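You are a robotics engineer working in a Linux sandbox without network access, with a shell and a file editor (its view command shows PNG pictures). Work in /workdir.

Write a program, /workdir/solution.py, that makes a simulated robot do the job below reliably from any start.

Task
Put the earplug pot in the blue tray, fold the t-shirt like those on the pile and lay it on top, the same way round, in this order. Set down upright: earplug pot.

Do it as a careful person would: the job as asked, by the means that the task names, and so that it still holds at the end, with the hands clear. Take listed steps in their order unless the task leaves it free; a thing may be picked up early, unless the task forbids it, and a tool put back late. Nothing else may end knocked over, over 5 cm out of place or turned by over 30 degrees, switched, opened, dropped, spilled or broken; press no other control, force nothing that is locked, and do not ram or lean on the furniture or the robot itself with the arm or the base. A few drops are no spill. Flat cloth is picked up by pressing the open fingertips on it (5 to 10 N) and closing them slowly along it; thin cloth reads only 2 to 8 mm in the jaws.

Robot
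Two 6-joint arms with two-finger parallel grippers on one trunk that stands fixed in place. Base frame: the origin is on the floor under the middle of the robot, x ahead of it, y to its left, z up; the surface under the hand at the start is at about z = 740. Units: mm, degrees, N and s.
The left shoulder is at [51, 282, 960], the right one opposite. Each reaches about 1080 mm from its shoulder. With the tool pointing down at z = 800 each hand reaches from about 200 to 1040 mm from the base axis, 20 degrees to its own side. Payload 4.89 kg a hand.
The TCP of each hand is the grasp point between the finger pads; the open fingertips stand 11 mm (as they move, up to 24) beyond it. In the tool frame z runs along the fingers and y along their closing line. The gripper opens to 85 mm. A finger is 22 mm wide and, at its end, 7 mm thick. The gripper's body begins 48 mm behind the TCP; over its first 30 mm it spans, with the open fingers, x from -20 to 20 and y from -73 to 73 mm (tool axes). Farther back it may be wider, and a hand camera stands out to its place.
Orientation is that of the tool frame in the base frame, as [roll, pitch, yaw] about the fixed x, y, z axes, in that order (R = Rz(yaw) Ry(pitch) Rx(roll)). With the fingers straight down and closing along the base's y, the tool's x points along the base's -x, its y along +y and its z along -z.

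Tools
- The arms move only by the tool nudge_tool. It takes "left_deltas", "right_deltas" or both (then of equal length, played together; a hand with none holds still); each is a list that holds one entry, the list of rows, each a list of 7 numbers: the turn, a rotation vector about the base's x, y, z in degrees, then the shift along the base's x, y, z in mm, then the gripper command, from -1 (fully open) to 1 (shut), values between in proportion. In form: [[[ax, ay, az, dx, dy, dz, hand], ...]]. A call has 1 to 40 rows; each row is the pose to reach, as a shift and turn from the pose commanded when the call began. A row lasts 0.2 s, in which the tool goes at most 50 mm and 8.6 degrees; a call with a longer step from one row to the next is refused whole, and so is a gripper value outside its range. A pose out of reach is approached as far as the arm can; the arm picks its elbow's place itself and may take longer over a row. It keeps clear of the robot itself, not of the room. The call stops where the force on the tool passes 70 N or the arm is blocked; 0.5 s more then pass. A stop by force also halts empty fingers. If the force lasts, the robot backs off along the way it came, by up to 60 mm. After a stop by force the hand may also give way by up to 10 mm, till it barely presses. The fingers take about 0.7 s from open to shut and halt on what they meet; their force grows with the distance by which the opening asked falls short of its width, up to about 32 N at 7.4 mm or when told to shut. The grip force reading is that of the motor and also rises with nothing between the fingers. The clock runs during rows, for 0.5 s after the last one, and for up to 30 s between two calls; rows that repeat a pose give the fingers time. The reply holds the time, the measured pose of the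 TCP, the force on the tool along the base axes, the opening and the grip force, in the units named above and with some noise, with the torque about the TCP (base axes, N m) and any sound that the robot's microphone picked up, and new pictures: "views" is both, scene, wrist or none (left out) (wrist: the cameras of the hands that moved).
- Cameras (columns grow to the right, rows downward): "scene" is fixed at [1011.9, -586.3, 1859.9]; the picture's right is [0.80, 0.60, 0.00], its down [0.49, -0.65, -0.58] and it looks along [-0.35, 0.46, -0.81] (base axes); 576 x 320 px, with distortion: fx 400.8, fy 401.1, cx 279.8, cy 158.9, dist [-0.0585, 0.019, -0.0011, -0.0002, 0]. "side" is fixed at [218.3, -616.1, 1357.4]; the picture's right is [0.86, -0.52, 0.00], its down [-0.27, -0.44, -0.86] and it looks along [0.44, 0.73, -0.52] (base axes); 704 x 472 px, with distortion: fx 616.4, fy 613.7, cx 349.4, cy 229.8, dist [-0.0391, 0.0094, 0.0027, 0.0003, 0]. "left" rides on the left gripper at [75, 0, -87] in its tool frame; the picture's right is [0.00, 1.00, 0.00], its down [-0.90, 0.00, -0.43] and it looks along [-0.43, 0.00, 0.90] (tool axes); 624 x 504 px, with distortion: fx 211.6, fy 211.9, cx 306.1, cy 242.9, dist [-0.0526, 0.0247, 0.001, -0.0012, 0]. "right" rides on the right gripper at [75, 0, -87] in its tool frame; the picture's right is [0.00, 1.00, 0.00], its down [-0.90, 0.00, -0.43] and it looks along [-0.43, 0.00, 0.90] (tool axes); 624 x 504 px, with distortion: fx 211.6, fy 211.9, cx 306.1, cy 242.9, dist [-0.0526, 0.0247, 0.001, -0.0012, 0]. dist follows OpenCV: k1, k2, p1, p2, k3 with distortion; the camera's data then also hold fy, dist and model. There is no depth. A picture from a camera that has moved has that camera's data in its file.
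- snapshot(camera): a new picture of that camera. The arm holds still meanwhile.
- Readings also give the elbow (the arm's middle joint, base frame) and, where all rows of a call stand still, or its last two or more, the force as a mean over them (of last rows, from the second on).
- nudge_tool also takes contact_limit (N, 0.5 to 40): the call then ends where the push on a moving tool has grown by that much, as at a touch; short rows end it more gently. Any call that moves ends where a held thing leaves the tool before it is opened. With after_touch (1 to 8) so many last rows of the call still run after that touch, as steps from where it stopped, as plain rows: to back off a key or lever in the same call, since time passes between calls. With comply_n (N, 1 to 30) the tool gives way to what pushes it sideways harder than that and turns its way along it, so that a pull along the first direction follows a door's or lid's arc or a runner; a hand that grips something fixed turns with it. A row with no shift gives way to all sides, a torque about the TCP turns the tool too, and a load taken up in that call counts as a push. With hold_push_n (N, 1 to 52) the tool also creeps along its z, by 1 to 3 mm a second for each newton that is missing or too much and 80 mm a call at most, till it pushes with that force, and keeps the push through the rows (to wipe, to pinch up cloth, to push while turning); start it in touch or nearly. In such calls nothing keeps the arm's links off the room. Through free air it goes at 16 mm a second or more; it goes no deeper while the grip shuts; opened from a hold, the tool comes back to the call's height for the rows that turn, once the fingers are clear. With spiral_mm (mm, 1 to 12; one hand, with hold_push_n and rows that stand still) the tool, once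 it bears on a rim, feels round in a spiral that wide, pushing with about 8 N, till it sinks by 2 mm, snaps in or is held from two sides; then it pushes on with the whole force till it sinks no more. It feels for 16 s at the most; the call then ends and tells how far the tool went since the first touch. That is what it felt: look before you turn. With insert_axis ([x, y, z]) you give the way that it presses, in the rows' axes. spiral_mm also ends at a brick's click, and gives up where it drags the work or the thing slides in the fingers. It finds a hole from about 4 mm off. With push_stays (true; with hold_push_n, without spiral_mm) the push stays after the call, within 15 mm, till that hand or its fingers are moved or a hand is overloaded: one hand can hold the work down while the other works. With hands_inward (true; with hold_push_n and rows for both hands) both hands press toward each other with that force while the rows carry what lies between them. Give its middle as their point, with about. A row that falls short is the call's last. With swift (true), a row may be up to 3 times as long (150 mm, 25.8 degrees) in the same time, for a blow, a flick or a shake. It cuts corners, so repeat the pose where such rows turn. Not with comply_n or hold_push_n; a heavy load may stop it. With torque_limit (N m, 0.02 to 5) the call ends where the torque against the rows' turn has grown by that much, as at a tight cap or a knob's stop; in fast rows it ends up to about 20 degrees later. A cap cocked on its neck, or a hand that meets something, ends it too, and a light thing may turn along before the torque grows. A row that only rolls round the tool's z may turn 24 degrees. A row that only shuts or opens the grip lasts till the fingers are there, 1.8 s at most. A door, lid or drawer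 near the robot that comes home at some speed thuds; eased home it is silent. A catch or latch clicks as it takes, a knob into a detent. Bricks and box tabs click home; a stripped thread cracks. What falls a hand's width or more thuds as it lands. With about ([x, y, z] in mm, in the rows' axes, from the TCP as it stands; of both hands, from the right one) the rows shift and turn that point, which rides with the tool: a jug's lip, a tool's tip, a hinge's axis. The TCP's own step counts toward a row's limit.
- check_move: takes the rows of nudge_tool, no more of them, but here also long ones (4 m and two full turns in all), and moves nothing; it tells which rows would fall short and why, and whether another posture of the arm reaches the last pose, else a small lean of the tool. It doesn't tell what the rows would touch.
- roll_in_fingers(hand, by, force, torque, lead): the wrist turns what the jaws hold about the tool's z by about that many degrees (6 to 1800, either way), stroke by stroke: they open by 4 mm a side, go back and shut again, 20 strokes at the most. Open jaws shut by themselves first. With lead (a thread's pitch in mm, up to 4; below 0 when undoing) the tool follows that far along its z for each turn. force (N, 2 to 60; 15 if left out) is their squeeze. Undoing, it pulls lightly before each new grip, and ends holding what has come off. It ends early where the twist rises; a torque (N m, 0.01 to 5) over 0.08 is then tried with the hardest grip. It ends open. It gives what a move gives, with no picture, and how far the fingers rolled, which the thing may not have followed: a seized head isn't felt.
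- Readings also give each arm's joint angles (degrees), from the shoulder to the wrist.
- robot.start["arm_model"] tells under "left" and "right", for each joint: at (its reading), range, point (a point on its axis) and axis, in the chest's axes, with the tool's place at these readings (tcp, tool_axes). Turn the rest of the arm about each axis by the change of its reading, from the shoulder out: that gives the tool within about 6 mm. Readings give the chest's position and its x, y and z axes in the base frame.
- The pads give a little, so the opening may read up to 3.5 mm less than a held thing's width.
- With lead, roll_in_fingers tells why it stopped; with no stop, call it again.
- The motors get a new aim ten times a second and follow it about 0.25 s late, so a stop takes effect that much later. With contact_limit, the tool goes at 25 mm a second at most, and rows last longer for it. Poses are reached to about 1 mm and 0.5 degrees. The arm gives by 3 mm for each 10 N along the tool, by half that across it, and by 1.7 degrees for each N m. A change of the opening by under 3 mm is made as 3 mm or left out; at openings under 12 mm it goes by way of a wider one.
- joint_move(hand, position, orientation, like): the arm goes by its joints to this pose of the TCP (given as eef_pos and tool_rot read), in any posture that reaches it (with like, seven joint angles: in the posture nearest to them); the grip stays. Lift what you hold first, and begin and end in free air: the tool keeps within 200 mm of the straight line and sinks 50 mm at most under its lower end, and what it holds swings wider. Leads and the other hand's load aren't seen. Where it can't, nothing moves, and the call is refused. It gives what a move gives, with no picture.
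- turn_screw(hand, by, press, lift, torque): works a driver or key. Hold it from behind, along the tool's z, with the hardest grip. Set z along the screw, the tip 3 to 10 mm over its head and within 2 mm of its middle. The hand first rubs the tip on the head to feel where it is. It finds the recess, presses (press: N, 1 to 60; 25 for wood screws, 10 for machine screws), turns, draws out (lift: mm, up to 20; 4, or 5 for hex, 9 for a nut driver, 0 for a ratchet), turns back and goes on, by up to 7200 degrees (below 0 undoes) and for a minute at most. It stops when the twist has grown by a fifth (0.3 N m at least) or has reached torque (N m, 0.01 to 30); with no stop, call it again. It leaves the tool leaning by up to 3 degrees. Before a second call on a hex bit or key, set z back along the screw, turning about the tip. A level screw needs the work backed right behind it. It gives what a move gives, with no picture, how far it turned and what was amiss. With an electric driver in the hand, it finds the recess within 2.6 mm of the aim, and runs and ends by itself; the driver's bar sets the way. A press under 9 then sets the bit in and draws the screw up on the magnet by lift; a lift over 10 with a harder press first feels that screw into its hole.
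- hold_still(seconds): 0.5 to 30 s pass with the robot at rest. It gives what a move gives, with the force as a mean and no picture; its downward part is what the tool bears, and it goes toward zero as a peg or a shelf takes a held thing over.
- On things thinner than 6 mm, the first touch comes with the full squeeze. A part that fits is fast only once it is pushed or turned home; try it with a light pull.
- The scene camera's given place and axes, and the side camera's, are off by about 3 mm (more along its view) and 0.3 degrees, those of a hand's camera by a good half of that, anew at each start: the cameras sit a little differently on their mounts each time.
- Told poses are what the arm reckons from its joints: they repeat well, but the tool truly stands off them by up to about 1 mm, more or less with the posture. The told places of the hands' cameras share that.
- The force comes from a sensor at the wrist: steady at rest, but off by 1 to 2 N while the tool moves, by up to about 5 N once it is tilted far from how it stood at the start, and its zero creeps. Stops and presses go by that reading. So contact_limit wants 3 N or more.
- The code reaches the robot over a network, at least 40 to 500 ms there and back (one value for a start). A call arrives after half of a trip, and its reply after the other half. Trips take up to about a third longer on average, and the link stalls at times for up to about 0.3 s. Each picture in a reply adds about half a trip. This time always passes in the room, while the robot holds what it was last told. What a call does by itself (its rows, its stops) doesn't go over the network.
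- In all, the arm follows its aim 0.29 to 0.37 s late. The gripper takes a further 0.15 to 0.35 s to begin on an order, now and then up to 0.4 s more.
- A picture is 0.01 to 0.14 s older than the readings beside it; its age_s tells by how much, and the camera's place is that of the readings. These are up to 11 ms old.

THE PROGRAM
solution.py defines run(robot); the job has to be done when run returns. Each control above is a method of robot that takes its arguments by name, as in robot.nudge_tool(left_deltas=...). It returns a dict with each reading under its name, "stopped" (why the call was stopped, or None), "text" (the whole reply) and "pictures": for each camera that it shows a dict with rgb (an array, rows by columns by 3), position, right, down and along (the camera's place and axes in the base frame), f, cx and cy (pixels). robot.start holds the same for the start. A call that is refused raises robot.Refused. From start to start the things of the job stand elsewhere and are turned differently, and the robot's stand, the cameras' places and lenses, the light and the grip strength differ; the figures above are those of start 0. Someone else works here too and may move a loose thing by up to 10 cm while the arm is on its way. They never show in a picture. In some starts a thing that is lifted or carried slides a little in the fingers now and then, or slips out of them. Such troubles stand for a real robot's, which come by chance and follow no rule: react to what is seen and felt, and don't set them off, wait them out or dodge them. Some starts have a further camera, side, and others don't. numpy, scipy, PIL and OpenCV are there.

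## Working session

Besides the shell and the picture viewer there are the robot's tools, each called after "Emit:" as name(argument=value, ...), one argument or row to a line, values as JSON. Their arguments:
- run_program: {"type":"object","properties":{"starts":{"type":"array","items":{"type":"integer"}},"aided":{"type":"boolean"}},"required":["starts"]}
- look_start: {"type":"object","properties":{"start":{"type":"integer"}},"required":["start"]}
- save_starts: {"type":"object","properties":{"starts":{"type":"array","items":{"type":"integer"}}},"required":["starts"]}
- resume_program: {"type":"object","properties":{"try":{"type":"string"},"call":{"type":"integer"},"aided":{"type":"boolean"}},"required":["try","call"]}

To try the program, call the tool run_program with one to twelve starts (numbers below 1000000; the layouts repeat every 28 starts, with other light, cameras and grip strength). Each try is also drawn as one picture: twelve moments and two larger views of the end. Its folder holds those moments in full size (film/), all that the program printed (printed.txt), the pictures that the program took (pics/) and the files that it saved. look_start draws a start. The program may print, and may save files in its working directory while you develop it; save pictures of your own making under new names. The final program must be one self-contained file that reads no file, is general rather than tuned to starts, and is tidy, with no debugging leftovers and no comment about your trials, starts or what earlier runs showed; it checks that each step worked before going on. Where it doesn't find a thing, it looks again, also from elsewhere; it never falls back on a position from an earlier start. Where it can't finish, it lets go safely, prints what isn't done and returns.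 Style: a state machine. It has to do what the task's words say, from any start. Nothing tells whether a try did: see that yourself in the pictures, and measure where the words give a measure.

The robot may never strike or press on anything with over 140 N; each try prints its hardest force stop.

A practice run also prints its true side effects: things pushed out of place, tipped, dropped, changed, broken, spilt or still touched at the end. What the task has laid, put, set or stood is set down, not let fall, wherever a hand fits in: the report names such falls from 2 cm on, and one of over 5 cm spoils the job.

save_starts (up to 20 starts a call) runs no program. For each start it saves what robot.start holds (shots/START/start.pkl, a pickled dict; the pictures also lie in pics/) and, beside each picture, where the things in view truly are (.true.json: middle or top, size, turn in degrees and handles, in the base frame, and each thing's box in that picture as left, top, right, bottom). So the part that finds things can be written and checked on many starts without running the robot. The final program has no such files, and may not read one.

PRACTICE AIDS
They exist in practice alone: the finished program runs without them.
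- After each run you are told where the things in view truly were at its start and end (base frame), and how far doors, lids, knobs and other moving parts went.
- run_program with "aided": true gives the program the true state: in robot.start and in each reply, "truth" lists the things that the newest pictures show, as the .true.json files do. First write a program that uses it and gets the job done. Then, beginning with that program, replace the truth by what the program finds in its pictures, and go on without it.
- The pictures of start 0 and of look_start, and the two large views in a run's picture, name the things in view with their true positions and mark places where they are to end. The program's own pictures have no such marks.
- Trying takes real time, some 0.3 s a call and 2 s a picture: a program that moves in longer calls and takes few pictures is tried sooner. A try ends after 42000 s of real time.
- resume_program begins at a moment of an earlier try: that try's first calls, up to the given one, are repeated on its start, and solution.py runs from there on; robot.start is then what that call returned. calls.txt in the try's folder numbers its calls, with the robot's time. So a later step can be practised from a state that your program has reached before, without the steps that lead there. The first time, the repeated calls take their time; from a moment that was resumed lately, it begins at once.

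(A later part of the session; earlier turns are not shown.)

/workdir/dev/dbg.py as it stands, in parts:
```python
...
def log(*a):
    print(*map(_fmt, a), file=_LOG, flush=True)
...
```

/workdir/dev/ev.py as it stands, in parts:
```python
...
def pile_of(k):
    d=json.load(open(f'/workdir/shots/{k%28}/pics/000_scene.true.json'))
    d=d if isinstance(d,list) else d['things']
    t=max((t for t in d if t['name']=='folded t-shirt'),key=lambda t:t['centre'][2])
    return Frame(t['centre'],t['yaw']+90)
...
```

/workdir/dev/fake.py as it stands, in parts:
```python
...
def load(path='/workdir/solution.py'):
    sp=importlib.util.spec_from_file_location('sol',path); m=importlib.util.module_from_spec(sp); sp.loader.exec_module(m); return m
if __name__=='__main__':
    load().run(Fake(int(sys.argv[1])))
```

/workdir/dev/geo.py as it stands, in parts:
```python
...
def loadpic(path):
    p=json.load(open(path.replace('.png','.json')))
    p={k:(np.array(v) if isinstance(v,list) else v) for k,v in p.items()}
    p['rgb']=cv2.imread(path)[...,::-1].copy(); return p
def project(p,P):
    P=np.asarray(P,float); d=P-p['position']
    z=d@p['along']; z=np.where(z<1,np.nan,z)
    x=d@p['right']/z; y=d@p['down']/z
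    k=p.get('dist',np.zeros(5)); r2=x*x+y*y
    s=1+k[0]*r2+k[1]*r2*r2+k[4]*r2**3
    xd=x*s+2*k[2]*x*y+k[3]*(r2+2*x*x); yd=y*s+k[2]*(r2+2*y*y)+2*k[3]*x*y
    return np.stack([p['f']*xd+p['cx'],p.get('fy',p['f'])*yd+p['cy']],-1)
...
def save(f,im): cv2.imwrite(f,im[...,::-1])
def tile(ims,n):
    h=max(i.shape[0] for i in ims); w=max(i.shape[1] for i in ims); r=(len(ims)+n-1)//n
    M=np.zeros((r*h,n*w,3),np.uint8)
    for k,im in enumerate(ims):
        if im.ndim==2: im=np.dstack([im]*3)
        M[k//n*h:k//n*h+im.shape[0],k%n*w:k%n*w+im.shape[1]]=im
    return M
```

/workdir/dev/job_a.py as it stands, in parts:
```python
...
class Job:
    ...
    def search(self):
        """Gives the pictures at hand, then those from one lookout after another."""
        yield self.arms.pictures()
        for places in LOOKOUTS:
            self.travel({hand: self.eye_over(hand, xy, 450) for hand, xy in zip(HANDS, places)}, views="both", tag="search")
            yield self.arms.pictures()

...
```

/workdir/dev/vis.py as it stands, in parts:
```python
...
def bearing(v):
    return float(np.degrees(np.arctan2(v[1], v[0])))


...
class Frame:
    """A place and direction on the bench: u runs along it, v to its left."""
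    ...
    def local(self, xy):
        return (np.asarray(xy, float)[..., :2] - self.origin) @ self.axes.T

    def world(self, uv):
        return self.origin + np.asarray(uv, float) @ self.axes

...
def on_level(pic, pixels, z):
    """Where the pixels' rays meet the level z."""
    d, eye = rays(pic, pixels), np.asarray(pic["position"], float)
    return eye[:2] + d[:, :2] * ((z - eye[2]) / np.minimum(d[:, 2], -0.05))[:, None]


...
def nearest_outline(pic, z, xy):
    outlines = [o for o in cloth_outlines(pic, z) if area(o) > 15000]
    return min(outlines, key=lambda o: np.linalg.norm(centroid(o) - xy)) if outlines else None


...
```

Emit:
run_program(
  starts=[28,29,2,31,32,34,91,36,37,38,67,41],
  aided=true,
)

```text
start 28: the program ran to its end; ended at 200 s after 51 calls; force stops 0; side effects: none; picture: runs/016_start28/film.png
truly, at the start (base frame, mm): earplug pot middle [800.0, -77.0, 766.0], turned -107.0 degrees; tray top [749.0, -209.0, 744.0], turned -67.0 degrees; small t-shirt middle [587.0, 254.0, 742.0], its own corners (two of the hem, then the upper outer ends) [[340.0, 55.0, 742.0], [316.0, 419.0, 742.0], [695.0, 537.0, 743.0], [732.0, -11.0, 743.0]], the middle of its top edge [810.0, 270.0, 742.0], 100% lying open; folded t-shirt middle [497.0, -256.0, 792.0], turned -84.0 degrees; folded t-shirt middle [504.0, -244.0, 771.0], turned -83.0 degrees; blue tray middle [749.0, -209.0, 757.0], turned -67.0 degrees; folded t-shirt middle [499.0, -253.0, 750.0], turned -85.0 degrees; carton middle [1000.0, -350.0, 810.0], turned -94.0 degrees
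truly, at the end (base frame, mm): earplug pot middle [749.0, -207.0, 770.0], turned -117.0 degrees; tray top [749.0, -209.0, 744.0], turned -67.0 degrees; small t-shirt middle [471.0, -237.0, 814.0], its own corners (two of the hem, then the upper outer ends) [[543.0, -189.0, 811.0], [614.0, -254.0, 808.0], [536.0, -224.0, 808.0], [518.0, -261.0, 817.0]], the middle of its top edge [590.0, -226.0, 812.0], 29% lying open; folded t-shirt middle [497.0, -256.0, 792.0], turned -84.0 degrees; folded t-shirt middle [504.0, -244.0, 771.0], turned -83.0 degrees; folded t-shirt middle [499.0, -253.0, 750.0], turned -85.0 degrees; blue tray middle [749.0, -209.0, 757.0], turned -67.0 degrees
Stopped: the t-shirt lies off the pile's edges
Not done: laying the t-shirt neatly on the pile

start 29: the program ran to its end; ended at 252 s after 87 calls; force stops 0; side effects: none; picture: runs/016_start29/film.png
truly, at the start (base frame, mm): earplug pot middle [820.0, -6.0, 766.0], turned -150.0 degrees; tray top [698.0, -205.0, 744.0], turned -90.0 degrees; small t-shirt middle [680.0, 362.0, 742.0], its own corners (two of the hem, then the upper outer ends) [[417.0, 185.0, 742.0], [424.0, 549.0, 742.0], [813.0, 633.0, 743.0], [801.0, 85.0, 742.0]], the middle of its top edge [904.0, 357.0, 742.0], 100% lying open; folded t-shirt middle [482.0, -114.0, 792.0], turned -91.0 degrees; folded t-shirt middle [487.0, -108.0, 771.0], turned -90.0 degrees; blue tray middle [698.0, -205.0, 757.0], turned -90.0 degrees; folded t-shirt middle [480.0, -117.0, 750.0], turned -92.0 degrees; carton middle [1000.0, -250.0, 810.0], turned -94.0 degrees
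truly, at the end (base frame, mm): earplug pot middle [692.0, -203.0, 770.0], turned 56.0 degrees; tray top [698.0, -205.0, 744.0], turned -90.0 degrees; small t-shirt middle [457.0, -93.0, 813.0], its own corners (two of the hem, then the upper outer ends) [[543.0, -74.0, 812.0], [582.0, -128.0, 811.0], [531.0, -93.0, 815.0], [494.0, -104.0, 826.0]], the middle of its top edge [575.0, -102.0, 811.0], 30% lying open; folded t-shirt middle [482.0, -114.0, 792.0], turned -91.0 degrees; folded t-shirt middle [487.0, -108.0, 771.0], turned -90.0 degrees; folded t-shirt middle [480.0, -117.0, 750.0], turned -92.0 degrees; blue tray middle [698.0, -205.0, 757.0], turned -90.0 degrees
Stopped: the t-shirt lies off the pile's edges
Not done: laying the t-shirt neatly on the pile

start 2: the program ran to its end; ended at 178 s after 48 calls; force stops 0; side effects: none; picture: runs/016_start2/film.png
truly, at the start (base frame, mm): earplug pot middle [733.0, -162.0, 766.0], turned -133.0 degrees; tray top [772.0, -320.0, 744.0], turned -98.0 degrees; small t-shirt middle [638.0, 222.0, 742.0], its own corners (two of the hem, then the upper outer ends) [[378.0, 40.0, 742.0], [379.0, 405.0, 742.0], [765.0, 496.0, 743.0], [764.0, -53.0, 743.0]], the middle of its top edge [862.0, 221.0, 742.0], 100% lying open; folded t-shirt middle [511.0, -250.0, 792.0], turned -91.0 degrees; folded t-shirt middle [516.0, -244.0, 771.0], turned -90.0 degrees; folded t-shirt middle [510.0, -253.0, 750.0], turned -92.0 degrees; blue tray middle [772.0, -320.0, 757.0], turned -98.0 degrees
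truly, at the end (base frame, mm): earplug pot middle [773.0, -318.0, 770.0], turned -133.0 degrees; tray top [772.0, -320.0, 744.0], turned -98.0 degrees; small t-shirt middle [483.0, -240.0, 813.0], its own corners (two of the hem, then the upper outer ends) [[585.0, -197.0, 818.0], [579.0, -294.0, 813.0], [548.0, -232.0, 808.0], [532.0, -258.0, 812.0]], the middle of its top edge [606.0, -236.0, 805.0], 30% lying open; folded t-shirt middle [516.0, -251.0, 792.0], turned -92.0 degrees; folded t-shirt middle [520.0, -247.0, 771.0], turned -91.0 degrees; folded t-shirt middle [514.0, -255.0, 750.0], turned -94.0 degrees; blue tray middle [772.0, -320.0, 757.0], turned -98.0 degrees
Stopped: the t-shirt lies off the pile's edges
Not done: laying the t-shirt neatly on the pile

start 31: the program ran to its end; ended at 173 s after 49 calls; force stops 0; side effects: none; picture: runs/016_start31/film.png
truly, at the start (base frame, mm): earplug pot middle [638.0, -101.0, 766.0], turned 96.0 degrees; tray top [863.0, -170.0, 744.0], turned -84.0 degrees; small t-shirt middle [686.0, 234.0, 742.0], its own corners (two of the hem, then the upper outer ends) [[418.0, 65.0, 742.0], [435.0, 429.0, 742.0], [826.0, 503.0, 743.0], [800.0, -46.0, 742.0]], the middle of its top edge [910.0, 224.0, 742.0], 100% lying open; folded t-shirt middle [521.0, -281.0, 792.0], turned -85.0 degrees; folded t-shirt middle [528.0, -271.0, 771.0], turned -84.0 degrees; folded t-shirt middle [524.0, -280.0, 750.0], turned -87.0 degrees; blue tray middle [863.0, -170.0, 757.0], turned -84.0 degrees
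truly, at the end (base frame, mm): earplug pot middle [863.0, -172.0, 770.0], turned 66.0 degrees; tray top [863.0, -170.0, 744.0], turned -84.0 degrees; small t-shirt middle [506.0, -265.0, 815.0], its own corners (two of the hem, then the upper outer ends) [[593.0, -232.0, 825.0], [635.0, -286.0, 807.0], [577.0, -261.0, 811.0], [552.0, -294.0, 817.0]], the middle of its top edge [625.0, -258.0, 809.0], 29% lying open; folded t-shirt middle [523.0, -281.0, 792.0], turned -85.0 degrees; folded t-shirt middle [530.0, -271.0, 771.0], turned -84.0 degrees; folded t-shirt middle [525.0, -280.0, 750.0], turned -87.0 degrees
Stopped: the t-shirt lies off the pile's edges
Not done: laying the t-shirt neatly on the pile

start 32: the program ran to its end; ended at 167 s after 49 calls; force stops 0; side effects: none; picture: runs/016_start32/film.png
truly, at the start (base frame, mm): earplug pot middle [803.0, -99.0, 766.0], turned 36.0 degrees; tray top [819.0, -235.0, 744.0], turned -86.0 degrees; small t-shirt middle [669.0, 282.0, 742.0], its own corners (two of the hem, then the upper outer ends) [[400.0, 114.0, 742.0], [419.0, 478.0, 742.0], [810.0, 550.0, 743.0], [781.0, 2.0, 743.0]], the middle of its top edge [893.0, 271.0, 742.0], 100% lying open; folded t-shirt middle [547.0, -110.0, 792.0], turned -93.0 degrees; blue tray middle [819.0, -235.0, 757.0], turned -86.0 degrees; folded t-shirt middle [551.0, -106.0, 771.0], turned -92.0 degrees; folded t-shirt middle [545.0, -114.0, 750.0], turned -94.0 degrees; carton middle [1050.0, -300.0, 810.0], turned -94.0 degrees
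truly, at the end (base frame, mm): earplug pot middle [822.0, -237.0, 770.0], turned 35.0 degrees; tray top [819.0, -235.0, 744.0], turned -86.0 degrees; small t-shirt middle [530.0, -97.0, 815.0], its own corners (two of the hem, then the upper outer ends) [[629.0, -76.0, 818.0], [622.0, -150.0, 814.0], [579.0, -81.0, 807.0], [597.0, -119.0, 816.0]], the middle of its top edge [653.0, -103.0, 804.0], 29% lying open; folded t-shirt middle [547.0, -110.0, 792.0], turned -93.0 degrees; folded t-shirt middle [551.0, -106.0, 771.0], turned -92.0 degrees; folded t-shirt middle [545.0, -114.0, 750.0], turned -94.0 degrees; blue tray middle [819.0, -235.0, 757.0], turned -86.0 degrees
Stopped: the t-shirt lies off the pile's edges
Not done: laying the t-shirt neatly on the pile

start 34: the program ran to its end; ended at 181 s after 52 calls; force stops 0; side effects: none; picture: runs/016_start34/film.png
truly, at the start (base frame, mm): earplug pot middle [853.0, -108.0, 766.0], turned -40.0 degrees; tray top [770.0, -310.0, 744.0], turned -114.0 degrees; small t-shirt middle [709.0, 213.0, 742.0], its own corners (two of the hem, then the upper outer ends) [[448.0, 32.0, 742.0], [451.0, 397.0, 742.0], [838.0, 486.0, 743.0], [834.0, -62.0, 743.0]], the middle of its top edge [933.0, 211.0, 742.0], 100% lying open; blue tray middle [770.0, -310.0, 757.0], turned -114.0 degrees; folded t-shirt middle [528.0, -282.0, 792.0], turned -85.0 degrees; folded t-shirt middle [535.0, -271.0, 771.0], turned -83.0 degrees; folded t-shirt middle [530.0, -280.0, 750.0], turned -86.0 degrees; carton middle [1050.0, -400.0, 810.0], turned -94.0 degrees
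truly, at the end (base frame, mm): earplug pot middle [773.0, -311.0, 770.0], turned -40.0 degrees; tray top [770.0, -310.0, 744.0], turned -114.0 degrees; small t-shirt middle [502.0, -259.0, 813.0], its own corners (two of the hem, then the upper outer ends) [[588.0, -186.0, 810.0], [619.0, -318.0, 807.0], [574.0, -240.0, 809.0], [562.0, -265.0, 815.0]], the middle of its top edge [625.0, -254.0, 804.0], 29% lying open; folded t-shirt middle [530.0, -281.0, 792.0], turned -84.0 degrees; folded t-shirt middle [537.0, -270.0, 771.0], turned -83.0 degrees; folded t-shirt middle [532.0, -279.0, 750.0], turned -86.0 degrees; blue tray middle [770.0, -310.0, 757.0], turned -114.0 degrees
Stopped: the t-shirt lies off the pile's edges
Not done: laying the t-shirt neatly on the pile

start 91: the program ran to its end; ended at 171 s after 46 calls; force stops 0; side effects: none; picture: runs/016_start91/film.png
truly, at the start (base frame, mm): earplug pot middle [898.0, -224.0, 766.0], turned -129.0 degrees; tray top [803.0, -370.0, 744.0], turned -75.0 degrees; small t-shirt middle [703.0, 130.0, 742.0], its own corners (two of the hem, then the upper outer ends) [[437.0, -44.0, 742.0], [450.0, 321.0, 742.0], [839.0, 399.0, 743.0], [820.0, -149.0, 743.0]], the middle of its top edge [927.0, 122.0, 742.0], 100% lying open; folded t-shirt middle [578.0, -292.0, 792.0], turned -92.0 degrees; folded t-shirt middle [582.0, -288.0, 771.0], turned -91.0 degrees; folded t-shirt middle [576.0, -296.0, 750.0], turned -93.0 degrees; blue tray middle [803.0, -370.0, 757.0], turned -75.0 degrees
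truly, at the end (base frame, mm): earplug pot middle [804.0, -368.0, 770.0], turned -129.0 degrees; tray top [803.0, -370.0, 744.0], turned -75.0 degrees; small t-shirt middle [548.0, -280.0, 814.0], its own corners (two of the hem, then the upper outer ends) [[637.0, -248.0, 816.0], [639.0, -349.0, 815.0], [609.0, -282.0, 808.0], [613.0, -294.0, 814.0]], the middle of its top edge [675.0, -282.0, 804.0], 30% lying open; folded t-shirt middle [579.0, -292.0, 792.0], turned -92.0 degrees; folded t-shirt middle [584.0, -287.0, 771.0], turned -91.0 degrees; folded t-shirt middle [578.0, -296.0, 750.0], turned -93.0 degrees; blue tray middle [803.0, -370.0, 757.0], turned -75.0 degrees
Done.

start 36: the program ran to its end; ended at 180 s after 47 calls; force stops 0; side effects: none; picture: runs/016_start36/film.png
truly, at the start (base frame, mm): earplug pot middle [739.0, 54.0, 766.0], turned 106.0 degrees; tray top [910.0, -103.0, 744.0], turned -87.0 degrees; small t-shirt middle [759.0, 300.0, 742.0], its own corners (two of the hem, then the upper outer ends) [[499.0, 117.0, 742.0], [499.0, 482.0, 743.0], [886.0, 574.0, 743.0], [886.0, 25.0, 743.0]], the middle of its top edge [983.0, 300.0, 742.0], 100% lying open; folded t-shirt middle [645.0, -171.0, 792.0], turned -102.0 degrees; folded t-shirt middle [650.0, -176.0, 771.0], turned -101.0 degrees; folded t-shirt middle [644.0, -179.0, 750.0], turned -104.0 degrees
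truly, at the end (base frame, mm): earplug pot middle [912.0, -104.0, 770.0], turned 91.0 degrees; tray top [910.0, -103.0, 744.0], turned -87.0 degrees; small t-shirt middle [621.0, -162.0, 814.0], its own corners (two of the hem, then the upper outer ends) [[719.0, -151.0, 812.0], [700.0, -256.0, 812.0], [684.0, -181.0, 811.0], [676.0, -187.0, 816.0]], the middle of its top edge [745.0, -190.0, 804.0], 31% lying open; folded t-shirt middle [650.0, -172.0, 792.0], turned -102.0 degrees; folded t-shirt middle [655.0, -176.0, 771.0], turned -101.0 degrees; folded t-shirt middle [648.0, -180.0, 750.0], turned -104.0 degrees; blue tray middle [910.0, -103.0, 757.0], turned -87.0 degrees
Done.

start 37: the program ran to its end; ended at 203 s after 54 calls; force stops 0; side effects: none; picture: runs/016_start37/film.png
truly, at the start (base frame, mm): earplug pot middle [789.0, -69.0, 766.0], turned 152.0 degrees; tray top [771.0, -194.0, 744.0], turned -96.0 degrees; small t-shirt middle [595.0, 275.0, 742.0], its own corners (two of the hem, then the upper outer ends) [[325.0, 109.0, 742.0], [347.0, 473.0, 742.0], [738.0, 542.0, 743.0], [705.0, -6.0, 743.0]], the middle of its top edge [819.0, 262.0, 742.0], 100% lying open; folded t-shirt middle [501.0, -198.0, 792.0], turned -97.0 degrees; folded t-shirt middle [505.0, -198.0, 771.0], turned -96.0 degrees; folded t-shirt middle [499.0, -205.0, 750.0], turned -98.0 degrees; blue tray middle [771.0, -194.0, 757.0], turned -96.0 degrees
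truly, at the end (base frame, mm): earplug pot middle [773.0, -195.0, 770.0], turned 64.0 degrees; tray top [771.0, -194.0, 744.0], turned -96.0 degrees; small t-shirt middle [475.0, -169.0, 815.0], its own corners (two of the hem, then the upper outer ends) [[571.0, -127.0, 812.0], [557.0, -240.0, 818.0], [540.0, -166.0, 807.0], [533.0, -182.0, 822.0]], the middle of its top edge [596.0, -201.0, 804.0], 28% lying open; folded t-shirt middle [501.0, -198.0, 792.0], turned -97.0 degrees; folded t-shirt middle [505.0, -198.0, 771.0], turned -96.0 degrees; folded t-shirt middle [499.0, -205.0, 750.0], turned -98.0 degrees; blue tray middle [771.0, -194.0, 757.0], turned -96.0 degrees
Stopped: the t-shirt lies off the pile's edges
Not done: laying the t-shirt neatly on the pile

start 38: the program ran to its end; ended at 201 s after 52 calls; force stops 0; side effects: none; picture: runs/016_start38/film.png
truly, at the start (base frame, mm): earplug pot middle [686.0, -187.0, 766.0], turned -9.0 degrees; tray top [916.0, -151.0, 744.0], turned 82.0 degrees; small t-shirt middle [685.0, 170.0, 742.0], its own corners (two of the hem, then the upper outer ends) [[437.0, -28.0, 742.0], [414.0, 336.0, 742.0], [794.0, 452.0, 743.0], [829.0, -96.0, 743.0]], the middle of its top edge [909.0, 184.0, 742.0], 100% lying open; folded t-shirt middle [585.0, -369.0, 792.0], turned -104.0 degrees; folded t-shirt middle [590.0, -372.0, 771.0], turned -103.0 degrees; folded t-shirt middle [583.0, -375.0, 750.0], turned -106.0 degrees; blue tray middle [916.0, -151.0, 757.0], turned 82.0 degrees
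truly, at the end (base frame, mm): earplug pot middle [920.0, -153.0, 770.0], turned -13.0 degrees; tray top [916.0, -151.0, 744.0], turned 82.0 degrees; small t-shirt middle [565.0, -345.0, 815.0], its own corners (two of the hem, then the upper outer ends) [[667.0, -327.0, 813.0], [638.0, -428.0, 809.0], [621.0, -336.0, 807.0], [632.0, -370.0, 816.0]], the middle of its top edge [682.0, -379.0, 804.0], 28% lying open; folded t-shirt middle [588.0, -370.0, 792.0], turned -104.0 degrees; folded t-shirt middle [593.0, -373.0, 771.0], turned -103.0 degrees; folded t-shirt middle [586.0, -376.0, 750.0], turned -106.0 degrees
Stopped: the t-shirt lies off the pile's edges
Not done: laying the t-shirt neatly on the pile

start 67: the program ran to its end; ended at 136 s after 39 calls; force stops 0; side effects: none; picture: runs/016_start67/film.png
truly, at the start (base frame, mm): earplug pot middle [652.0, 11.0, 766.0], turned -32.0 degrees; tray top [820.0, -202.0, 744.0], turned -83.0 degrees; small t-shirt middle [702.0, 281.0, 742.0], its own corners (two of the hem, then the upper outer ends) [[449.0, 90.0, 742.0], [436.0, 454.0, 742.0], [819.0, 560.0, 743.0], [838.0, 11.0, 743.0]], the middle of its top edge [926.0, 289.0, 742.0], 100% lying open; folded t-shirt middle [558.0, -166.0, 792.0], turned -90.0 degrees; folded t-shirt middle [565.0, -160.0, 771.0], turned -89.0 degrees; folded t-shirt middle [557.0, -168.0, 750.0], turned -91.0 degrees; blue tray middle [820.0, -202.0, 757.0], turned -83.0 degrees
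truly, at the end (base frame, mm): earplug pot middle [821.0, -204.0, 770.0], turned 19.0 degrees; tray top [820.0, -202.0, 744.0], turned -83.0 degrees; small t-shirt middle [551.0, -168.0, 814.0], its own corners (two of the hem, then the upper outer ends) [[653.0, -100.0, 809.0], [655.0, -264.0, 806.0], [610.0, -145.0, 807.0], [609.0, -189.0, 817.0]], the middle of its top edge [677.0, -166.0, 803.0], 31% lying open; folded t-shirt middle [558.0, -166.0, 792.0], turned -90.0 degrees; folded t-shirt middle [565.0, -160.0, 771.0], turned -89.0 degrees; folded t-shirt middle [557.0, -168.0, 750.0], turned -91.0 degrees; blue tray middle [820.0, -202.0, 757.0], turned -83.0 degrees
Done.

start 41: the program ran to its end; ended at 131 s after 38 calls; force stops 0; side effects: none; picture: runs/016_start41/film.png
truly, at the start (base frame, mm): earplug pot middle [827.0, -234.0, 766.0], turned 160.0 degrees; tray top [824.0, -369.0, 744.0], turned -78.0 degrees; small t-shirt middle [689.0, 161.0, 742.0], its own corners (two of the hem, then the upper outer ends) [[430.0, -23.0, 742.0], [428.0, 342.0, 742.0], [814.0, 436.0, 743.0], [817.0, -113.0, 742.0]], the middle of its top edge [913.0, 162.0, 742.0], 100% lying open; folded t-shirt middle [589.0, -362.0, 792.0], turned -92.0 degrees; folded t-shirt middle [593.0, -358.0, 771.0], turned -91.0 degrees; folded t-shirt middle [587.0, -366.0, 750.0], turned -93.0 degrees; blue tray middle [824.0, -369.0, 757.0], turned -78.0 degrees
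truly, at the end (base frame, mm): earplug pot middle [823.0, -371.0, 770.0], turned 179.0 degrees; tray top [824.0, -369.0, 744.0], turned -78.0 degrees; small t-shirt middle [584.0, -361.0, 814.0], its own corners (two of the hem, then the upper outer ends) [[689.0, -303.0, 811.0], [682.0, -445.0, 807.0], [638.0, -355.0, 814.0], [639.0, -383.0, 817.0]], the middle of its top edge [711.0, -360.0, 800.0], 30% lying open; folded t-shirt middle [588.0, -362.0, 792.0], turned -92.0 degrees; folded t-shirt middle [593.0, -358.0, 771.0], turned -91.0 degrees; folded t-shirt middle [587.0, -366.0, 750.0], turned -93.0 degrees; blue tray middle [824.0, -369.0, 757.0], turned -78.0 degrees
Done.
```

```bash
cd /workdir/dev; python3 ev.py 016 28 29 2 31 32 34 91 36 37 38 67 41; for k in 28 29 2 31 32 34 91 36 37 38 67 41; do echo "-- $k $(grep -h '^variant' ../runs/016_start$k/log.txt)"; grep -h "^final\|^facing\|^pile" ../runs/016_start$k/log.txt | cut -d'{' -f1 | tr '\n' ';'; echo; done
```

```text
28 seen [-3. -1.] cen [-9. -3.] neck [125.  -7.] top 835 cor [[-122, -94, 830], [105, -118, 788], [106, 106, 798], [-117, 100, 827]] hem [[76, 49], [82, -66]]
28 seen [-3. -1.] cen [-10.  -3.] neck [125.  -7.] top 834 cor [[-123, -96, 824], [106, -118, 789], [106, 106, 798], [-119, 100, 824]] hem [[76, 49], [82, -66]]
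28 seen [-3. -1.] cen [-24.  22.] neck [96. 20.] top 838 cor [[-123, -76, 828], [79, -102, 810], [72, 132, 800], [-131, 112, 800]] hem [[53, 62], [117, -10]]
29 seen [-5.  1.] cen [-8. 11.] neck [123.  12.] top 836 cor [[-111, -92, 833], [115, -100, 799], [106, 116, 806], [-122, 107, 824]] hem [[87, 73], [96, -49]]
29 seen [-5.  1.] cen [-25.  21.] neck [93. 14.] top 834 cor [[-126, -78, 830], [80, -109, 817], [78, 127, 811], [-143, 119, 809]] hem [[60, 41], [100, -12]]
2 seen [1. 1.] cen [-11.   5.] neck [117.  14.] top 835 cor [[-116, -100, 824], [109, -108, 803], [99, 119, 805], [-120, 100, 824]] hem [[89, 73], [83, -53]]
2 seen [1. 1.] cen [-28.  10.] neck [95. 16.] top 836 cor [[-127, -92, 809], [84, -108, 815], [78, 125, 809], [-135, 109, 811]] hem [[73, 54], [69, -43]]
31 seen [-3. -3.] cen [-13.  30.] neck [117.  47.] top 840 cor [[-119, -73, 825], [115, -67, 809], [99, 136, 786], [-129, 122, 813]] hem [[77, 82], [78, -44]]
31 seen [-3. -3.] cen [-14.  17.] neck [106.  14.] top 836 cor [[-110, -81, 829], [88, -109, 815], [91, 120, 803], [-125, 117, 819]] hem [[76, 43], [113, -15]]
32 seen [-2. -4.] cen [18. -3.] neck [130.  -2.] top 836 cor [[-85, -103, 816], [124, -116, 786], [119, 119, 792], [-89, 90, 827]] hem [[110, 60], [111, -72]]
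32 seen [-2. -4.] cen [-18.  12.] neck [105.  13.] top 840 cor [[-122, -83, 824], [92, -102, 811], [85, 134, 805], [-125, 106, 825]] hem [[80, 38], [77, -36]]
34 seen [-0. -2.] cen [1. 5.] neck [126.   2.] top 834 cor [[-109, -91, 818], [120, -111, 798], [105, 124, 810], [-116, 93, 814]] hem [[93, 87], [101, -60]]
34 seen [-0. -2.] cen [1. 5.] neck [125.   0.] top 833 cor [[-110, -93, 816], [119, -113, 800], [105, 123, 809], [-117, 95, 811]] hem [[93, 87], [101, -62]]
34 seen [-0. -2.] cen [-24.  25.] neck [99. 19.] top 841 cor [[-117, -74, 832], [86, -103, 813], [75, 135, 788], [-121, 126, 824]] hem [[68, 90], [88, -44]]
91 seen [-2. -3.] cen [-9.  3.] neck [122.  11.] top 841 cor [[-120, -98, 832], [110, -112, 804], [98, 123, 800], [-119, 97, 824]] hem [[78, 61], [75, -62]]
91 seen [-2. -3.] cen [-30.  11.] neck [97. 13.] top 835 cor [[-130, -90, 816], [78, -120, 804], [78, 125, 797], [-145, 103, 821]] hem [[57, 46], [63, -55]]
36 seen [-0. -0.] cen [-12.  12.] neck [121.  27.] top 839 cor [[-111, -96, 813], [117, -98, 807], [99, 129, 801], [-121, 104, 813]] hem [[65, 92], [87, -55]]
36 seen [-0. -0.] cen [-25.   4.] neck [102.   2.] top 835 cor [[-132, -92, 814], [78, -130, 806], [91, 117, 812], [-129, 110, 815]] hem [[68, 35], [71, -72]]
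37 seen [-2. -1.] cen [-9.  4.] neck [123. -10.] top 839 cor [[-124, -87, 825], [117, -103, 801], [112, 104, 803], [-119, 99, 822]] hem [[76, 58], [80, -45]]
37 seen [-2. -1.] cen [-29.  26.] neck [95.  9.] top 839 cor [[-123, -71, 836], [84, -93, 809], [83, 134, 806], [-133, 124, 825]] hem [[61, 79], [61, -35]]
38 seen [-0. -1.] cen [-7. -1.] neck [127. -11.] top 842 cor [[-114, -96, 819], [110, -114, 793], [117, 103, 800], [-115, 98, 827]] hem [[85, 47], [76, -75]]
38 seen [-0. -1.] cen [-7. -2.] neck [126. -11.] top 836 cor [[-116, -98, 817], [110, -115, 792], [117, 103, 802], [-117, 99, 823]] hem [[85, 47], [77, -75]]
38 seen [-0. -1.] cen [-25.  18.] neck [97. 14.] top 840 cor [[-123, -76, 816], [82, -101, 809], [81, 137, 811], [-121, 110, 817]] hem [[69, 61], [66, -44]]
67 seen [-2. -3.] cen [-7. -2.] neck [119.   0.] top 837 cor [[-120, -97, 831], [107, -115, 807], [101, 112, 808], [-115, 105, 818]] hem [[95, 66], [97, -98]]
41 seen [ 0. -3.] cen [-5.  1.] neck [122.   6.] top 837 cor [[-116, -100, 834], [113, -109, 802], [110, 109, 815], [-118, 101, 824]] hem [[98, 62], [96, -80]]
-- 28 variant {pat: (10, -100)}
pile [495.0, -256.7] 7.5 (235.0, 207.0) 800.0 [-8.0, 11.0];pile [494.6, -257.1] 7.4 (234.9, 206.8) 800.0 [-8.0, 11.2];facing 0.00;final [[4.7, 13.2], [5.5, 3.0]] [23.1, -14.2] -2.8 (;final patted (;facing 0.00;final [[8.4, -2.0], [-1.4, 29.3]] [-12.6, 11.0] -1.19 (;
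-- 29 variant {tip: (bench, 90)}
pile [476.8, -113.4] -0.19 (236.2, 208.1) 802.0 [-7.8, 12.5];pile [477.0, -113.3] -0.21 (235.9, 208.0) 802.0 [-7.7, 11.9];facing 0.00;final [[4.6, -1.2], [9.3, 25.8]] [22.4, -2.7] 2.1 (;facing 0.00;final [[16.2, 4.9], [-4.4, 30.5]] [-12.5, 5.8] -0.56 (;
-- 2 variant {stretch: 4}
pile [511.9, -249.5] 0.05 (235.0, 207.6) 800.0 [-8.0, 10.4];pile [512.0, -249.4] 0.01 (234.9, 207.3) 800.0 [-8.3, 10.7];facing 0.00;final [[4.3, 4.9], [8.7, 22.6]] [16.5, -1.7] 1.19 (;facing 0.00;final [[10.7, 5.5], [-4.3, 23.3]] [-11.7, 4.3] 1.51 (;
-- 31 variant {offset: (0.00, 32.0)}
pile [518.2, -284.7] 5.9 (236.9, 209.0) 796.0 [-8.1, 11.5];pile [518.3, -284.6] 5.9 (236.9, 209.0) 796.0 [-8.1, 11.8];facing 0.00;final [[7.4, -7.0], [9.0, 30.2]] [19.2, 28.5] 8.3 (;facing 0.00;final [[5.1, 4.3], [3.6, 22.6]] [-1.3, 10.2] -2.4 (;
-- 32 variant {offset: (28.0, 0.00)}
pile [544.6, -114.2] -2.2 (234.8, 207.2) 800.0 [-7.8, 11.0];pile [544.8, -114.1] -2.2 (234.7, 207.3) 800.0 [-8.0, 11.1];facing 0.00;final [[-10.4, 16.0], [8.8, 12.2]] [48.4, -10.7] -0.64 (;facing 0.00;final [[6.9, -3.0], [-1.7, 25.5]] [-0.7, 3.9] -0.16 (;
-- 34 variant {pat: (20, -95)}
pile [528.2, -283.8] 6.8 (236.1, 208.1) 796.0 [-8.1, 11.7];pile [528.1, -283.9] 6.8 (236.5, 208.1) 796.0 [-8.0, 11.7];facing 0.00;final [[-5.9, 8.8], [9.6, 17.8]] [28.9, -10.4] 2.2 (;final patted (;facing 0.00;final [[7.0, -2.1], [-7.0, 30.5]] [-6.0, 10.1] 0.37 (;
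-- 91 variant {}
pile [575.9, -294.6] -0.60 (234.6, 207.0) 800.0 [-7.9, 10.1];pile [576.0, -294.6] -0.73 (234.4, 206.8) 800.0 [-8.0, 10.6];facing 0.00;final [[3.6, 9.1], [10.2, 23.8]] [18.9, -0.9] 2.0 (;facing 0.00;final [[19.8, 11.2], [-9.0, 21.9]] [-10.9, 5.5] -0.09 (;
-- 36 variant {stretch: 4, sleeve_line: 6}
pile [644.5, -171.4] -11.1 (235.3, 207.1) 800.0 [-8.1, 10.9];pile [644.6, -171.4] -11.2 (235.3, 207.2) 800.0 [-8.2, 10.6];facing 0.00;final [[7.8, -4.9], [14.0, 27.8]] [17.6, 9.1] 6.2 (;facing 0.00;final [[12.6, 20.1], [-5.4, 18.9]] [-6.4, -1.4] -1.88 (;
-- 37 variant {tip: (bench, -70)}
pile [499.6, -198.8] -6.0 (235.2, 207.3) 800.0 [-7.9, 11.1];pile [499.2, -198.9] -6.1 (235.2, 207.4) 800.0 [-8.0, 11.5];facing 0.00;final [[4.4, 1.4], [7.2, 13.8]] [22.8, -17.8] -2.3 (;facing 0.00;final [[14.0, -7.3], [-7.4, 35.5]] [-9.2, 5.5] -3.2 (;
-- 38 variant {pat: (10, -80)}
pile [585.3, -370.0] -13.2 (234.4, 206.4) 798.0 [-7.8, 11.3];pile [584.8, -369.8] -13.2 (234.4, 206.6) 798.0 [-7.8, 11.4];facing 0.00;final [[0.1, 9.5], [5.4, 4.9]] [27.7, -13.0] -3.8 (;final patted (;facing 0.00;final [[7.8, -2.6], [-7.4, 33.1]] [-8.4, 9.4] -0.21 (;
-- 67 variant {stretch: 8}
pile [555.5, -168.9] 1.00 (233.9, 206.4) 802.0 [-8.1, 10.6];pile [555.9, -168.8] 0.83 (233.8, 206.1) 802.0 [-8.4, 10.3];facing 0.00;final [[2.6, 16.8], [8.8, 14.8]] [17.4, -6.0] -0.69 (;
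-- 41 variant {stretch: 4, hem_line: -1}
pile [589.1, -365.3] -0.81 (235.8, 207.6) 798.0 [-8.1, 11.2];pile [589.3, -365.5] -0.86 (235.6, 207.8) 798.0 [-7.8, 11.9];facing 0.00;final [[-0.5, 11.8], [10.4, 14.1]] [20.7, -6.6] -0.62 (;
```

```bash
cd /workdir/dev; cat > sk.py <<'E'
import sys,re,glob,numpy as np,geo,fake,ev
m=fake.load()
run=sys.argv[1]
def pic_index(run,k):
    return sorted(glob.glob(f'/workdir/runs/{run}_start{k}/pics/*_left.png'))
for k in map(int,sys.argv[2:]):
    L=open(f'/workdir/runs/{run}_start{k}/log.txt').read().split('\n')
    i=next(i for i,l in enumerate(L) if l=='== lift_pack'); t=[l for l in L[:i] if l.startswith('turned') or l.startswith('pack')][-1]
    o,yaw=eval(re.search(r'\[.*?\]',t).group(0)),float(t.split(']')[1].split()[0]); P=m.Frame(o,yaw)
    ab=next(l for l in L[i:] if 'above:' in l); pi=next(l for l in L[i:] if 'pinch:' in l)
    g=lambda l:np.array([eval(x) for x in re.findall(r'[lr] (\[.*?\])',l)])
    G=P.local(g(pi)); w=re.findall(r' w(\S+)',pi)
    f=next(l for l in L if l.startswith('final')); Q=ev.pile_of(k)
    la=next(l for l in L[i:] if ' lay:' in l); H=Q.local(g(la))
    nk=P.local(ev.arr(t,'nec')); cen=P.local(ev.arr(t,'cen')); cor=P.local(ev.arr(t,'cor')); cor=cor[np.argsort(np.arctan2(cor[:,1],cor[:,0]))]
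    # predicted neck by the rigid map of the grip line (mirror)
    F=m.Frame(G.mean(0),m.bearing(G[1]-G[0])-90); pn=F.local(nk)
    E=m.Frame(H.mean(0),m.bearing(H[0]-H[1])-90); pred=E.world(pn*[1,-1])
    fin=Q.local(ev.arr(f,'nec'))
    print(k,'grips',G.round().astype(int).tolist(),w,'skew %.1f'%F.yaw,'neck',nk.round(),'cor',cor.round().astype(int).tolist(),'| lay',H.mean(0).round(),'%.1f'%E.yaw,'pred v %.0f'%pred[1],'true v %.0f'%fin[1],'d %.0f'%(fin[1]-pred[1]))
E
python3 sk.py 016 28 29 2 31 32 34 91 36 37 38 67 41;  python3 sk.py 008 0 1 3 4 5 7 8 9 10 12 13
```

```text
28 grips [[-88, -78], [-91, 76]] ['7.5', '8.1'] skew 1.1 neck [117.   4.] cor [[-122, -99], [107, -91], [115, 90], [-125, 96]] | lay [-97.   1.] 1.4 pred v 4 true v -7 d -11
29 grips [[-82, -78], [-88, 76]] ['8.8', '7.2'] skew 2.3 neck [118.  11.] cor [[-112, -107], [106, -100], [114, 95], [-121, 95]] | lay [-98.   3.] 1.0 pred v 4 true v 12 d 8
2 grips [[-84, -77], [-87, 76]] ['7.4', '7.4'] skew 1.1 neck [116.   1.] cor [[-118, -101], [108, -95], [109, 95], [-124, 103]] | lay [-92.   3.] 1.3 pred v 10 true v 14 d 4
31 grips [[-81, -78], [-89, 77]] ['8.0', '8.4'] skew 2.9 neck [117.   1.] cor [[-117, -98], [109, -93], [115, 87], [-124, 102]] | lay [-97.  28.] 1.2 pred v 40 true v 47 d 7
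32 grips [[-83, -78], [-90, 76]] ['7.2', '8.4'] skew 2.4 neck [121.   6.] cor [[-116, -98], [113, -90], [116, 90], [-120, 92]] | lay [-69.  -5.] 0.8 pred v -0 true v -2 d -2
34 grips [[-86, -77], [-88, 76]] ['7.2', '8.0'] skew 0.5 neck [121.   6.] cor [[-119, -97], [113, -90], [117, 92], [-116, 91]] | lay [-92.  -1.] 1.7 pred v 0 true v 2 d 2
91 grips [[-86, -77], [-91, 76]] ['8.4', '8.1'] skew 1.7 neck [119.   2.] cor [[-121, -102], [112, -93], [111, 97], [-126, 100]] | lay [-98.  -1.] 1.3 pred v 7 true v 11 d 4
36 grips [[-84, -78], [-93, 77]] ['8.4', '7.3'] skew 3.5 neck [117.   2.] cor [[-116, -102], [106, -103], [108, 94], [-126, 98]] | lay [-96.   3.] 0.4 pred v 14 true v 27 d 13
37 grips [[-84, -78], [-92, 76]] ['8.5', '7.6'] skew 3.2 neck [120.  16.] cor [[-114, -110], [110, -100], [118, 91], [-125, 89]] | lay [-98.   2.] 0.7 pred v -2 true v -10 d -8
38 grips [[-85, -78], [-88, 75]] ['6.8', '7.5'] skew 1.4 neck [118.  -0.] cor [[-117, -103], [104, -103], [111, 92], [-124, 93]] | lay [-95.   2.] 1.0 pred v 9 true v -11 d -20
67 grips [[-79, -77], [-87, 75]] ['8.5', '7.6'] skew 2.9 neck [114.   5.] cor [[-112, -101], [107, -91], [106, 100], [-118, 98]] | lay [-92.   0.] 0.7 pred v 6 true v 0 d -6
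41 grips [[-82, -78], [-89, 76]] ['7.5', '8.1'] skew 2.4 neck [120.   2.] cor [[-115, -99], [112, -93], [111, 98], [-117, 99]] | lay [-93.   0.] 0.6 pred v 8 true v 6 d -2
0 grips [[-90, -70], [-92, 68]] ['7.7', '7.7'] skew 1.0 neck [119.   2.] cor [[-126, -103], [109, -93], [117, 86], [-127, 95]] | lay [-108.   -3.] 1.0 pred v 1 true v 2 d 2
1 grips [[-82, -70], [-87, 68]] ['8.1', '7.3'] skew 2.1 neck [116. -15.] cor [[-116, -88], [132, -71], [109, 88], [-122, 97]] | lay [-108.   -0.] 1.0 pred v 24 true v 5 d -19
3 grips [[-82, -69], [-88, 69]] ['8.4', '8.4'] skew 2.4 neck [117.   4.] cor [[-114, -96], [110, -91], [109, 100], [-118, 102]] | lay [-104.   -3.] 1.1 pred v 4 true v 1 d -3
4 grips [[-89, -70], [-98, 70]] ['7.6', '8.5'] skew 3.8 neck [117.   2.] cor [[-115, -100], [115, -84], [109, 95], [-123, 101]] | lay [-114.   -4.] 1.4 pred v 13 true v 2 d -11
5 grips [[-83, -69], [-88, 67]] ['7.5', '7.5'] skew 2.1 neck [119.   0.] cor [[-115, -100], [103, -111], [110, 106], [-120, 96]] | lay [-100.   -5.] 1.3 pred v 6 true v -12 d -19
7 grips [[-82, -69], [-86, 67]] ['7.9', '7.7'] skew 1.7 neck [118.   7.] cor [[-113, -98], [109, -98], [115, 93], [-116, 94]] | lay [-105.   -7.] 1.2 pred v -5 true v -9 d -4
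8 grips [[-82, -70], [-85, 68]] ['8.0', '7.6'] skew 1.4 neck [115.   6.] cor [[-109, -99], [115, -88], [105, 99], [-121, 103]] | lay [-101.   -5.] 0.4 pred v -6 true v -12 d -7
9 grips [[-93, -82], [-89, 80]] ['8.0', '8.0'] skew -1.3 neck [117.  -2.] cor [[-126, -98], [105, -93], [118, 80], [-126, 96]] | lay [-107.   -3.] 0.7 pred v -4 true v -9 d -5
10 grips [[-86, -82], [-89, 80]] ['7.0', '6.4'] skew 1.1 neck [119.   2.] cor [[-115, -108], [106, -103], [114, 88], [-120, 98]] | lay [-104.    0.] 0.7 pred v 4 true v -1 d -4
12 grips [[-85, -60], [-85, 60]] ['7.2', '7.9'] skew 0.1 neck [116.   3.] cor [[-117, -98], [105, -98], [113, 97], [-114, 102]] | lay [-98.  -3.] 0.3 pred v -4 true v -21 d -17
13 grips [[-80, -70], [-92, 68]] ['8.1', '7.5'] skew 4.9 neck [118.   2.] cor [[-115, -99], [107, -102], [115, 85], [-122, 99]] | lay [-112.   -4.] 1.2 pred v 14 true v 5 d -9
```

```bash
cd /workdir/dev; cat > fin.py <<'E'
# usage: fin.py out.png RUN k k ... : top view after the first lay, with the pile's true outline (blue) and 25 mm limit (yellow)
import sys,glob,os,json
from geo import *
import vis,ev
def checks(run,k):
    out=[]; P=ev.pile_of(k)
    for f in sorted(glob.glob(f'/workdir/runs/{run}_start{k}/pics/*_left.png')):
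        if os.path.exists(f.replace('left','right')):
            z=json.load(open(f.replace('.png','.json')))['position'][2]
            if abs(z-1220)<8: out.append(f.replace('left','right'))
    return out
def view(run,k,z=815,n=0):
    P=ev.pile_of(k)
    p=loadpic(checks(run,k)[n]); g=np.arange(-165,165,1.0); U,V=np.meshgrid(-g,-g,indexing='ij')
    xy=P.world(np.stack([U,V],-1)); uv=np.nan_to_num(project(p,np.dstack([xy,np.full(U.shape,z)])),nan=-10).astype(np.float32)
    im=cv2.remap(p['rgb'],uv[...,0],uv[...,1],cv2.INTER_CUBIC)
    cv2.rectangle(im,(165-107,165-122),(165+107,165+122),(0,0,255),1); cv2.rectangle(im,(165-132,165-147),(165+132,165+147),(255,255,0),1)
    cv2.putText(im,f'{run} {k}',(4,12),0,.45,(255,255,255),1); return im
if __name__=='__main__':
    save(sys.argv[1],tile([view(sys.argv[2],int(k)) for k in sys.argv[3:]],4))
E
python3 fin.py o.png 016 28 29 2 31 32 34 91 36 37 38 67 41
```

```text
(no output)
```

View /workdir/dev/o.png

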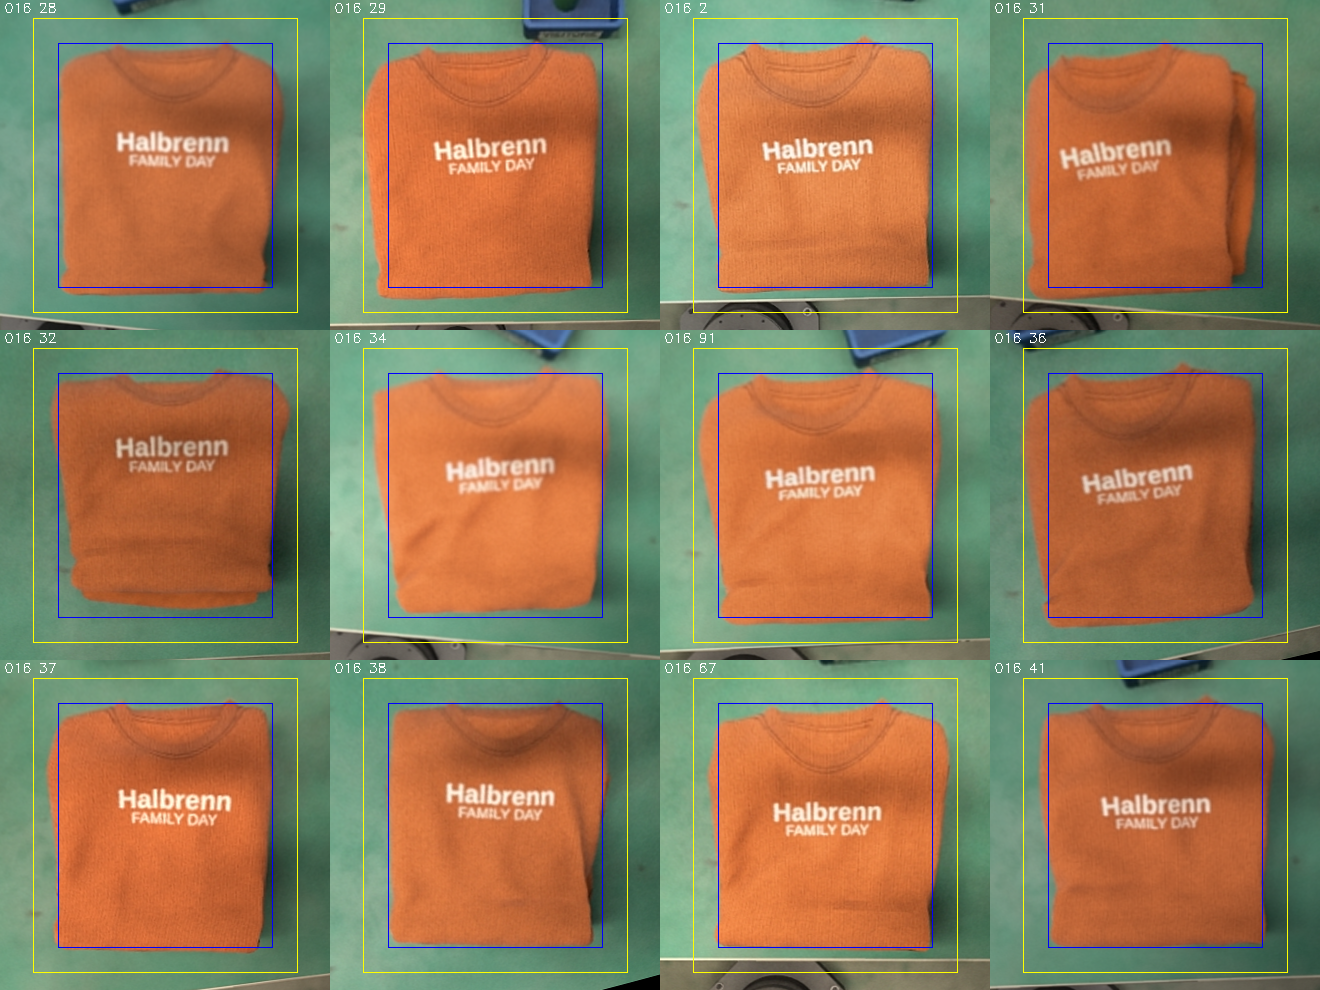

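```bash
cd /workdir/dev; cat > wp.py <<'E'
import sys,re,glob,json,numpy as np,geo,fake,ev,fin
m=fake.load()
run=sys.argv[1]; US=(-100,-60,-20,20,50,80)
def prof(uv):
    return np.array([[uv[(abs(uv[:,0]-u)<5)&(uv[:,1]*s>0),1].mean() for u in US] for s in (1,-1)])
A=[];B=[]
for k in map(int,sys.argv[2:]):
    L=open(f'/workdir/runs/{run}_start{k}/log.txt').read().split('\n')
    i=next(i for i,l in enumerate(L) if l=='== lift_pack'); t=[l for l in L[:i] if l.startswith('turned') or l.startswith('pack')][-1]
    o,yaw=eval(re.search(r'\[.*?\]',t).group(0)),float(t.split(']')[1].split()[0]); P=m.Frame(o,yaw)
    c=fin.checks(run,k)[0]
    fs=[f for f in sorted(glob.glob(f'/workdir/runs/{run}_start{k}/pics/*_left.png')) if f<c.replace('right','left')]
    a=prof(P.local(m.nearest_outline(geo.loadpic(fs[-1]),749,P.origin)))
    Q=ev.pile_of(k); b=prof(Q.local(m.nearest_outline(geo.loadpic(c),812,Q.origin)))
    s=[l for l in L if l.startswith('side 1')][-1]; e=eval(re.search(r'\{-1.*?\}',s).group(0))
    print(k,'strip',np.add(e[1],e[-1]).round(),'bench',(a[0]-a[1]).round(),'pile',(b[0]-b[1]).round(),'mid',b.mean(0).round()[[0,3,5]])
    A.append(a[0]-a[1]);B.append(b[0]-b[1])
print(np.mean(A,0).round(),np.mean(B,0).round())
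E
python3 wp.py 016 28 29 2 34 91 36 37 38 67 41
```

```text
28 strip [206. 210. 211.] bench [205. 205. 208. 211. 206. 201.] pile [201. 207. 214. 219. 224. 220.] mid [-0. -5. -4.]
29 strip [205. 214. 217.] bench [209. 210. 213. 215. 213. 204.] pile [213. 220. 227. 233. 237. 229.] mid [11. 15. 12.]
2 strip [203. 208. 210.] bench [209. 205. 207. 211. 208. 199.] pile [212. 213. 223. 232. 238. 233.] mid [ 2. 10.  9.]
34 strip [202. 204. 208.] bench [198. 199. 203. 207. 205. 200.] pile [196. 206. 218. 229. 235. 233.] mid [1. 5. 5.]
91 strip [203. 208. 212.] bench [210. 207. 209. 213. 211. 204.] pile [206. 212. 223. 236. 243. 236.] mid [-2.  5.  5.]
36 strip [204. 208. 211.] bench [210. 208. 211. 211. 211. 211.] pile [208. 213. 222. 229. 233. 229.] mid [ 6. 16. 16.]
37 strip [201. 209. 210.] bench [207. 208. 209. 211. 207. 201.] pile [210. 210. 214. 222. 226. 220.] mid [7. 5. 5.]
38 strip [204. 209. 210.] bench [206. 206. 208. 210. 212. 212.] pile [204. 201. 208. 217. 221. 216.] mid [ 5. -1. -3.]
67 strip [205. 209. 211.] bench [209. 206. 209. 210. 209. 201.] pile [215. 217. 227. 234. 242. 235.] mid [ 2. -3. -5.]
41 strip [208. 209. 211.] bench [208. 207. 207. 210. 208. 206.] pile [215. 209. 222. 228. 232. 234.] mid [-3.  1. -2.]
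[207. 206. 208. 211. 209. 204.] [208. 211. 220. 228. 233. 228.]
```

```bash
cd /workdir/dev; cat > sv.py <<'E'
# side/scene views around the lay
import sys,glob,os,numpy as np,cv2,geo,ev,fin
run=sys.argv[1]; ims=[]
for k in map(int,sys.argv[2:]):
    c=fin.checks(run,k)[0]; n=int(os.path.basename(c)[:3]); Q=ev.pile_of(k)
    fs=sorted(glob.glob(f'/workdir/runs/{run}_start{k}/pics/*_s*.png'))
    sel=[f for f in fs if int(os.path.basename(f)[:3])<n and 'scene' in f][-2:-1]+[f for f in fs if int(os.path.basename(f)[:3])>=n][:2]
    for f in sel:
        p=geo.loadpic(f); hang=f==sel[0]
        P=np.r_[Q.world((130,0)),930] if hang else np.r_[Q.origin,800]
        c0=geo.project(p,P).astype(int); r=int(185*p['f']/np.linalg.norm(p['position']-P))
        im=cv2.copyMakeBorder(p['rgb'],300,300,300,300,0)[c0[1]-r+300:c0[1]+r+300,c0[0]-r+300:c0[0]+r+300]
        ims.append(cv2.resize(im,(260,260),interpolation=cv2.INTER_CUBIC))
geo.save('o.png',geo.tile(ims,6))
E
python3 sv.py 016 28 29 36 38 67 41
```

```text
(no output)
```

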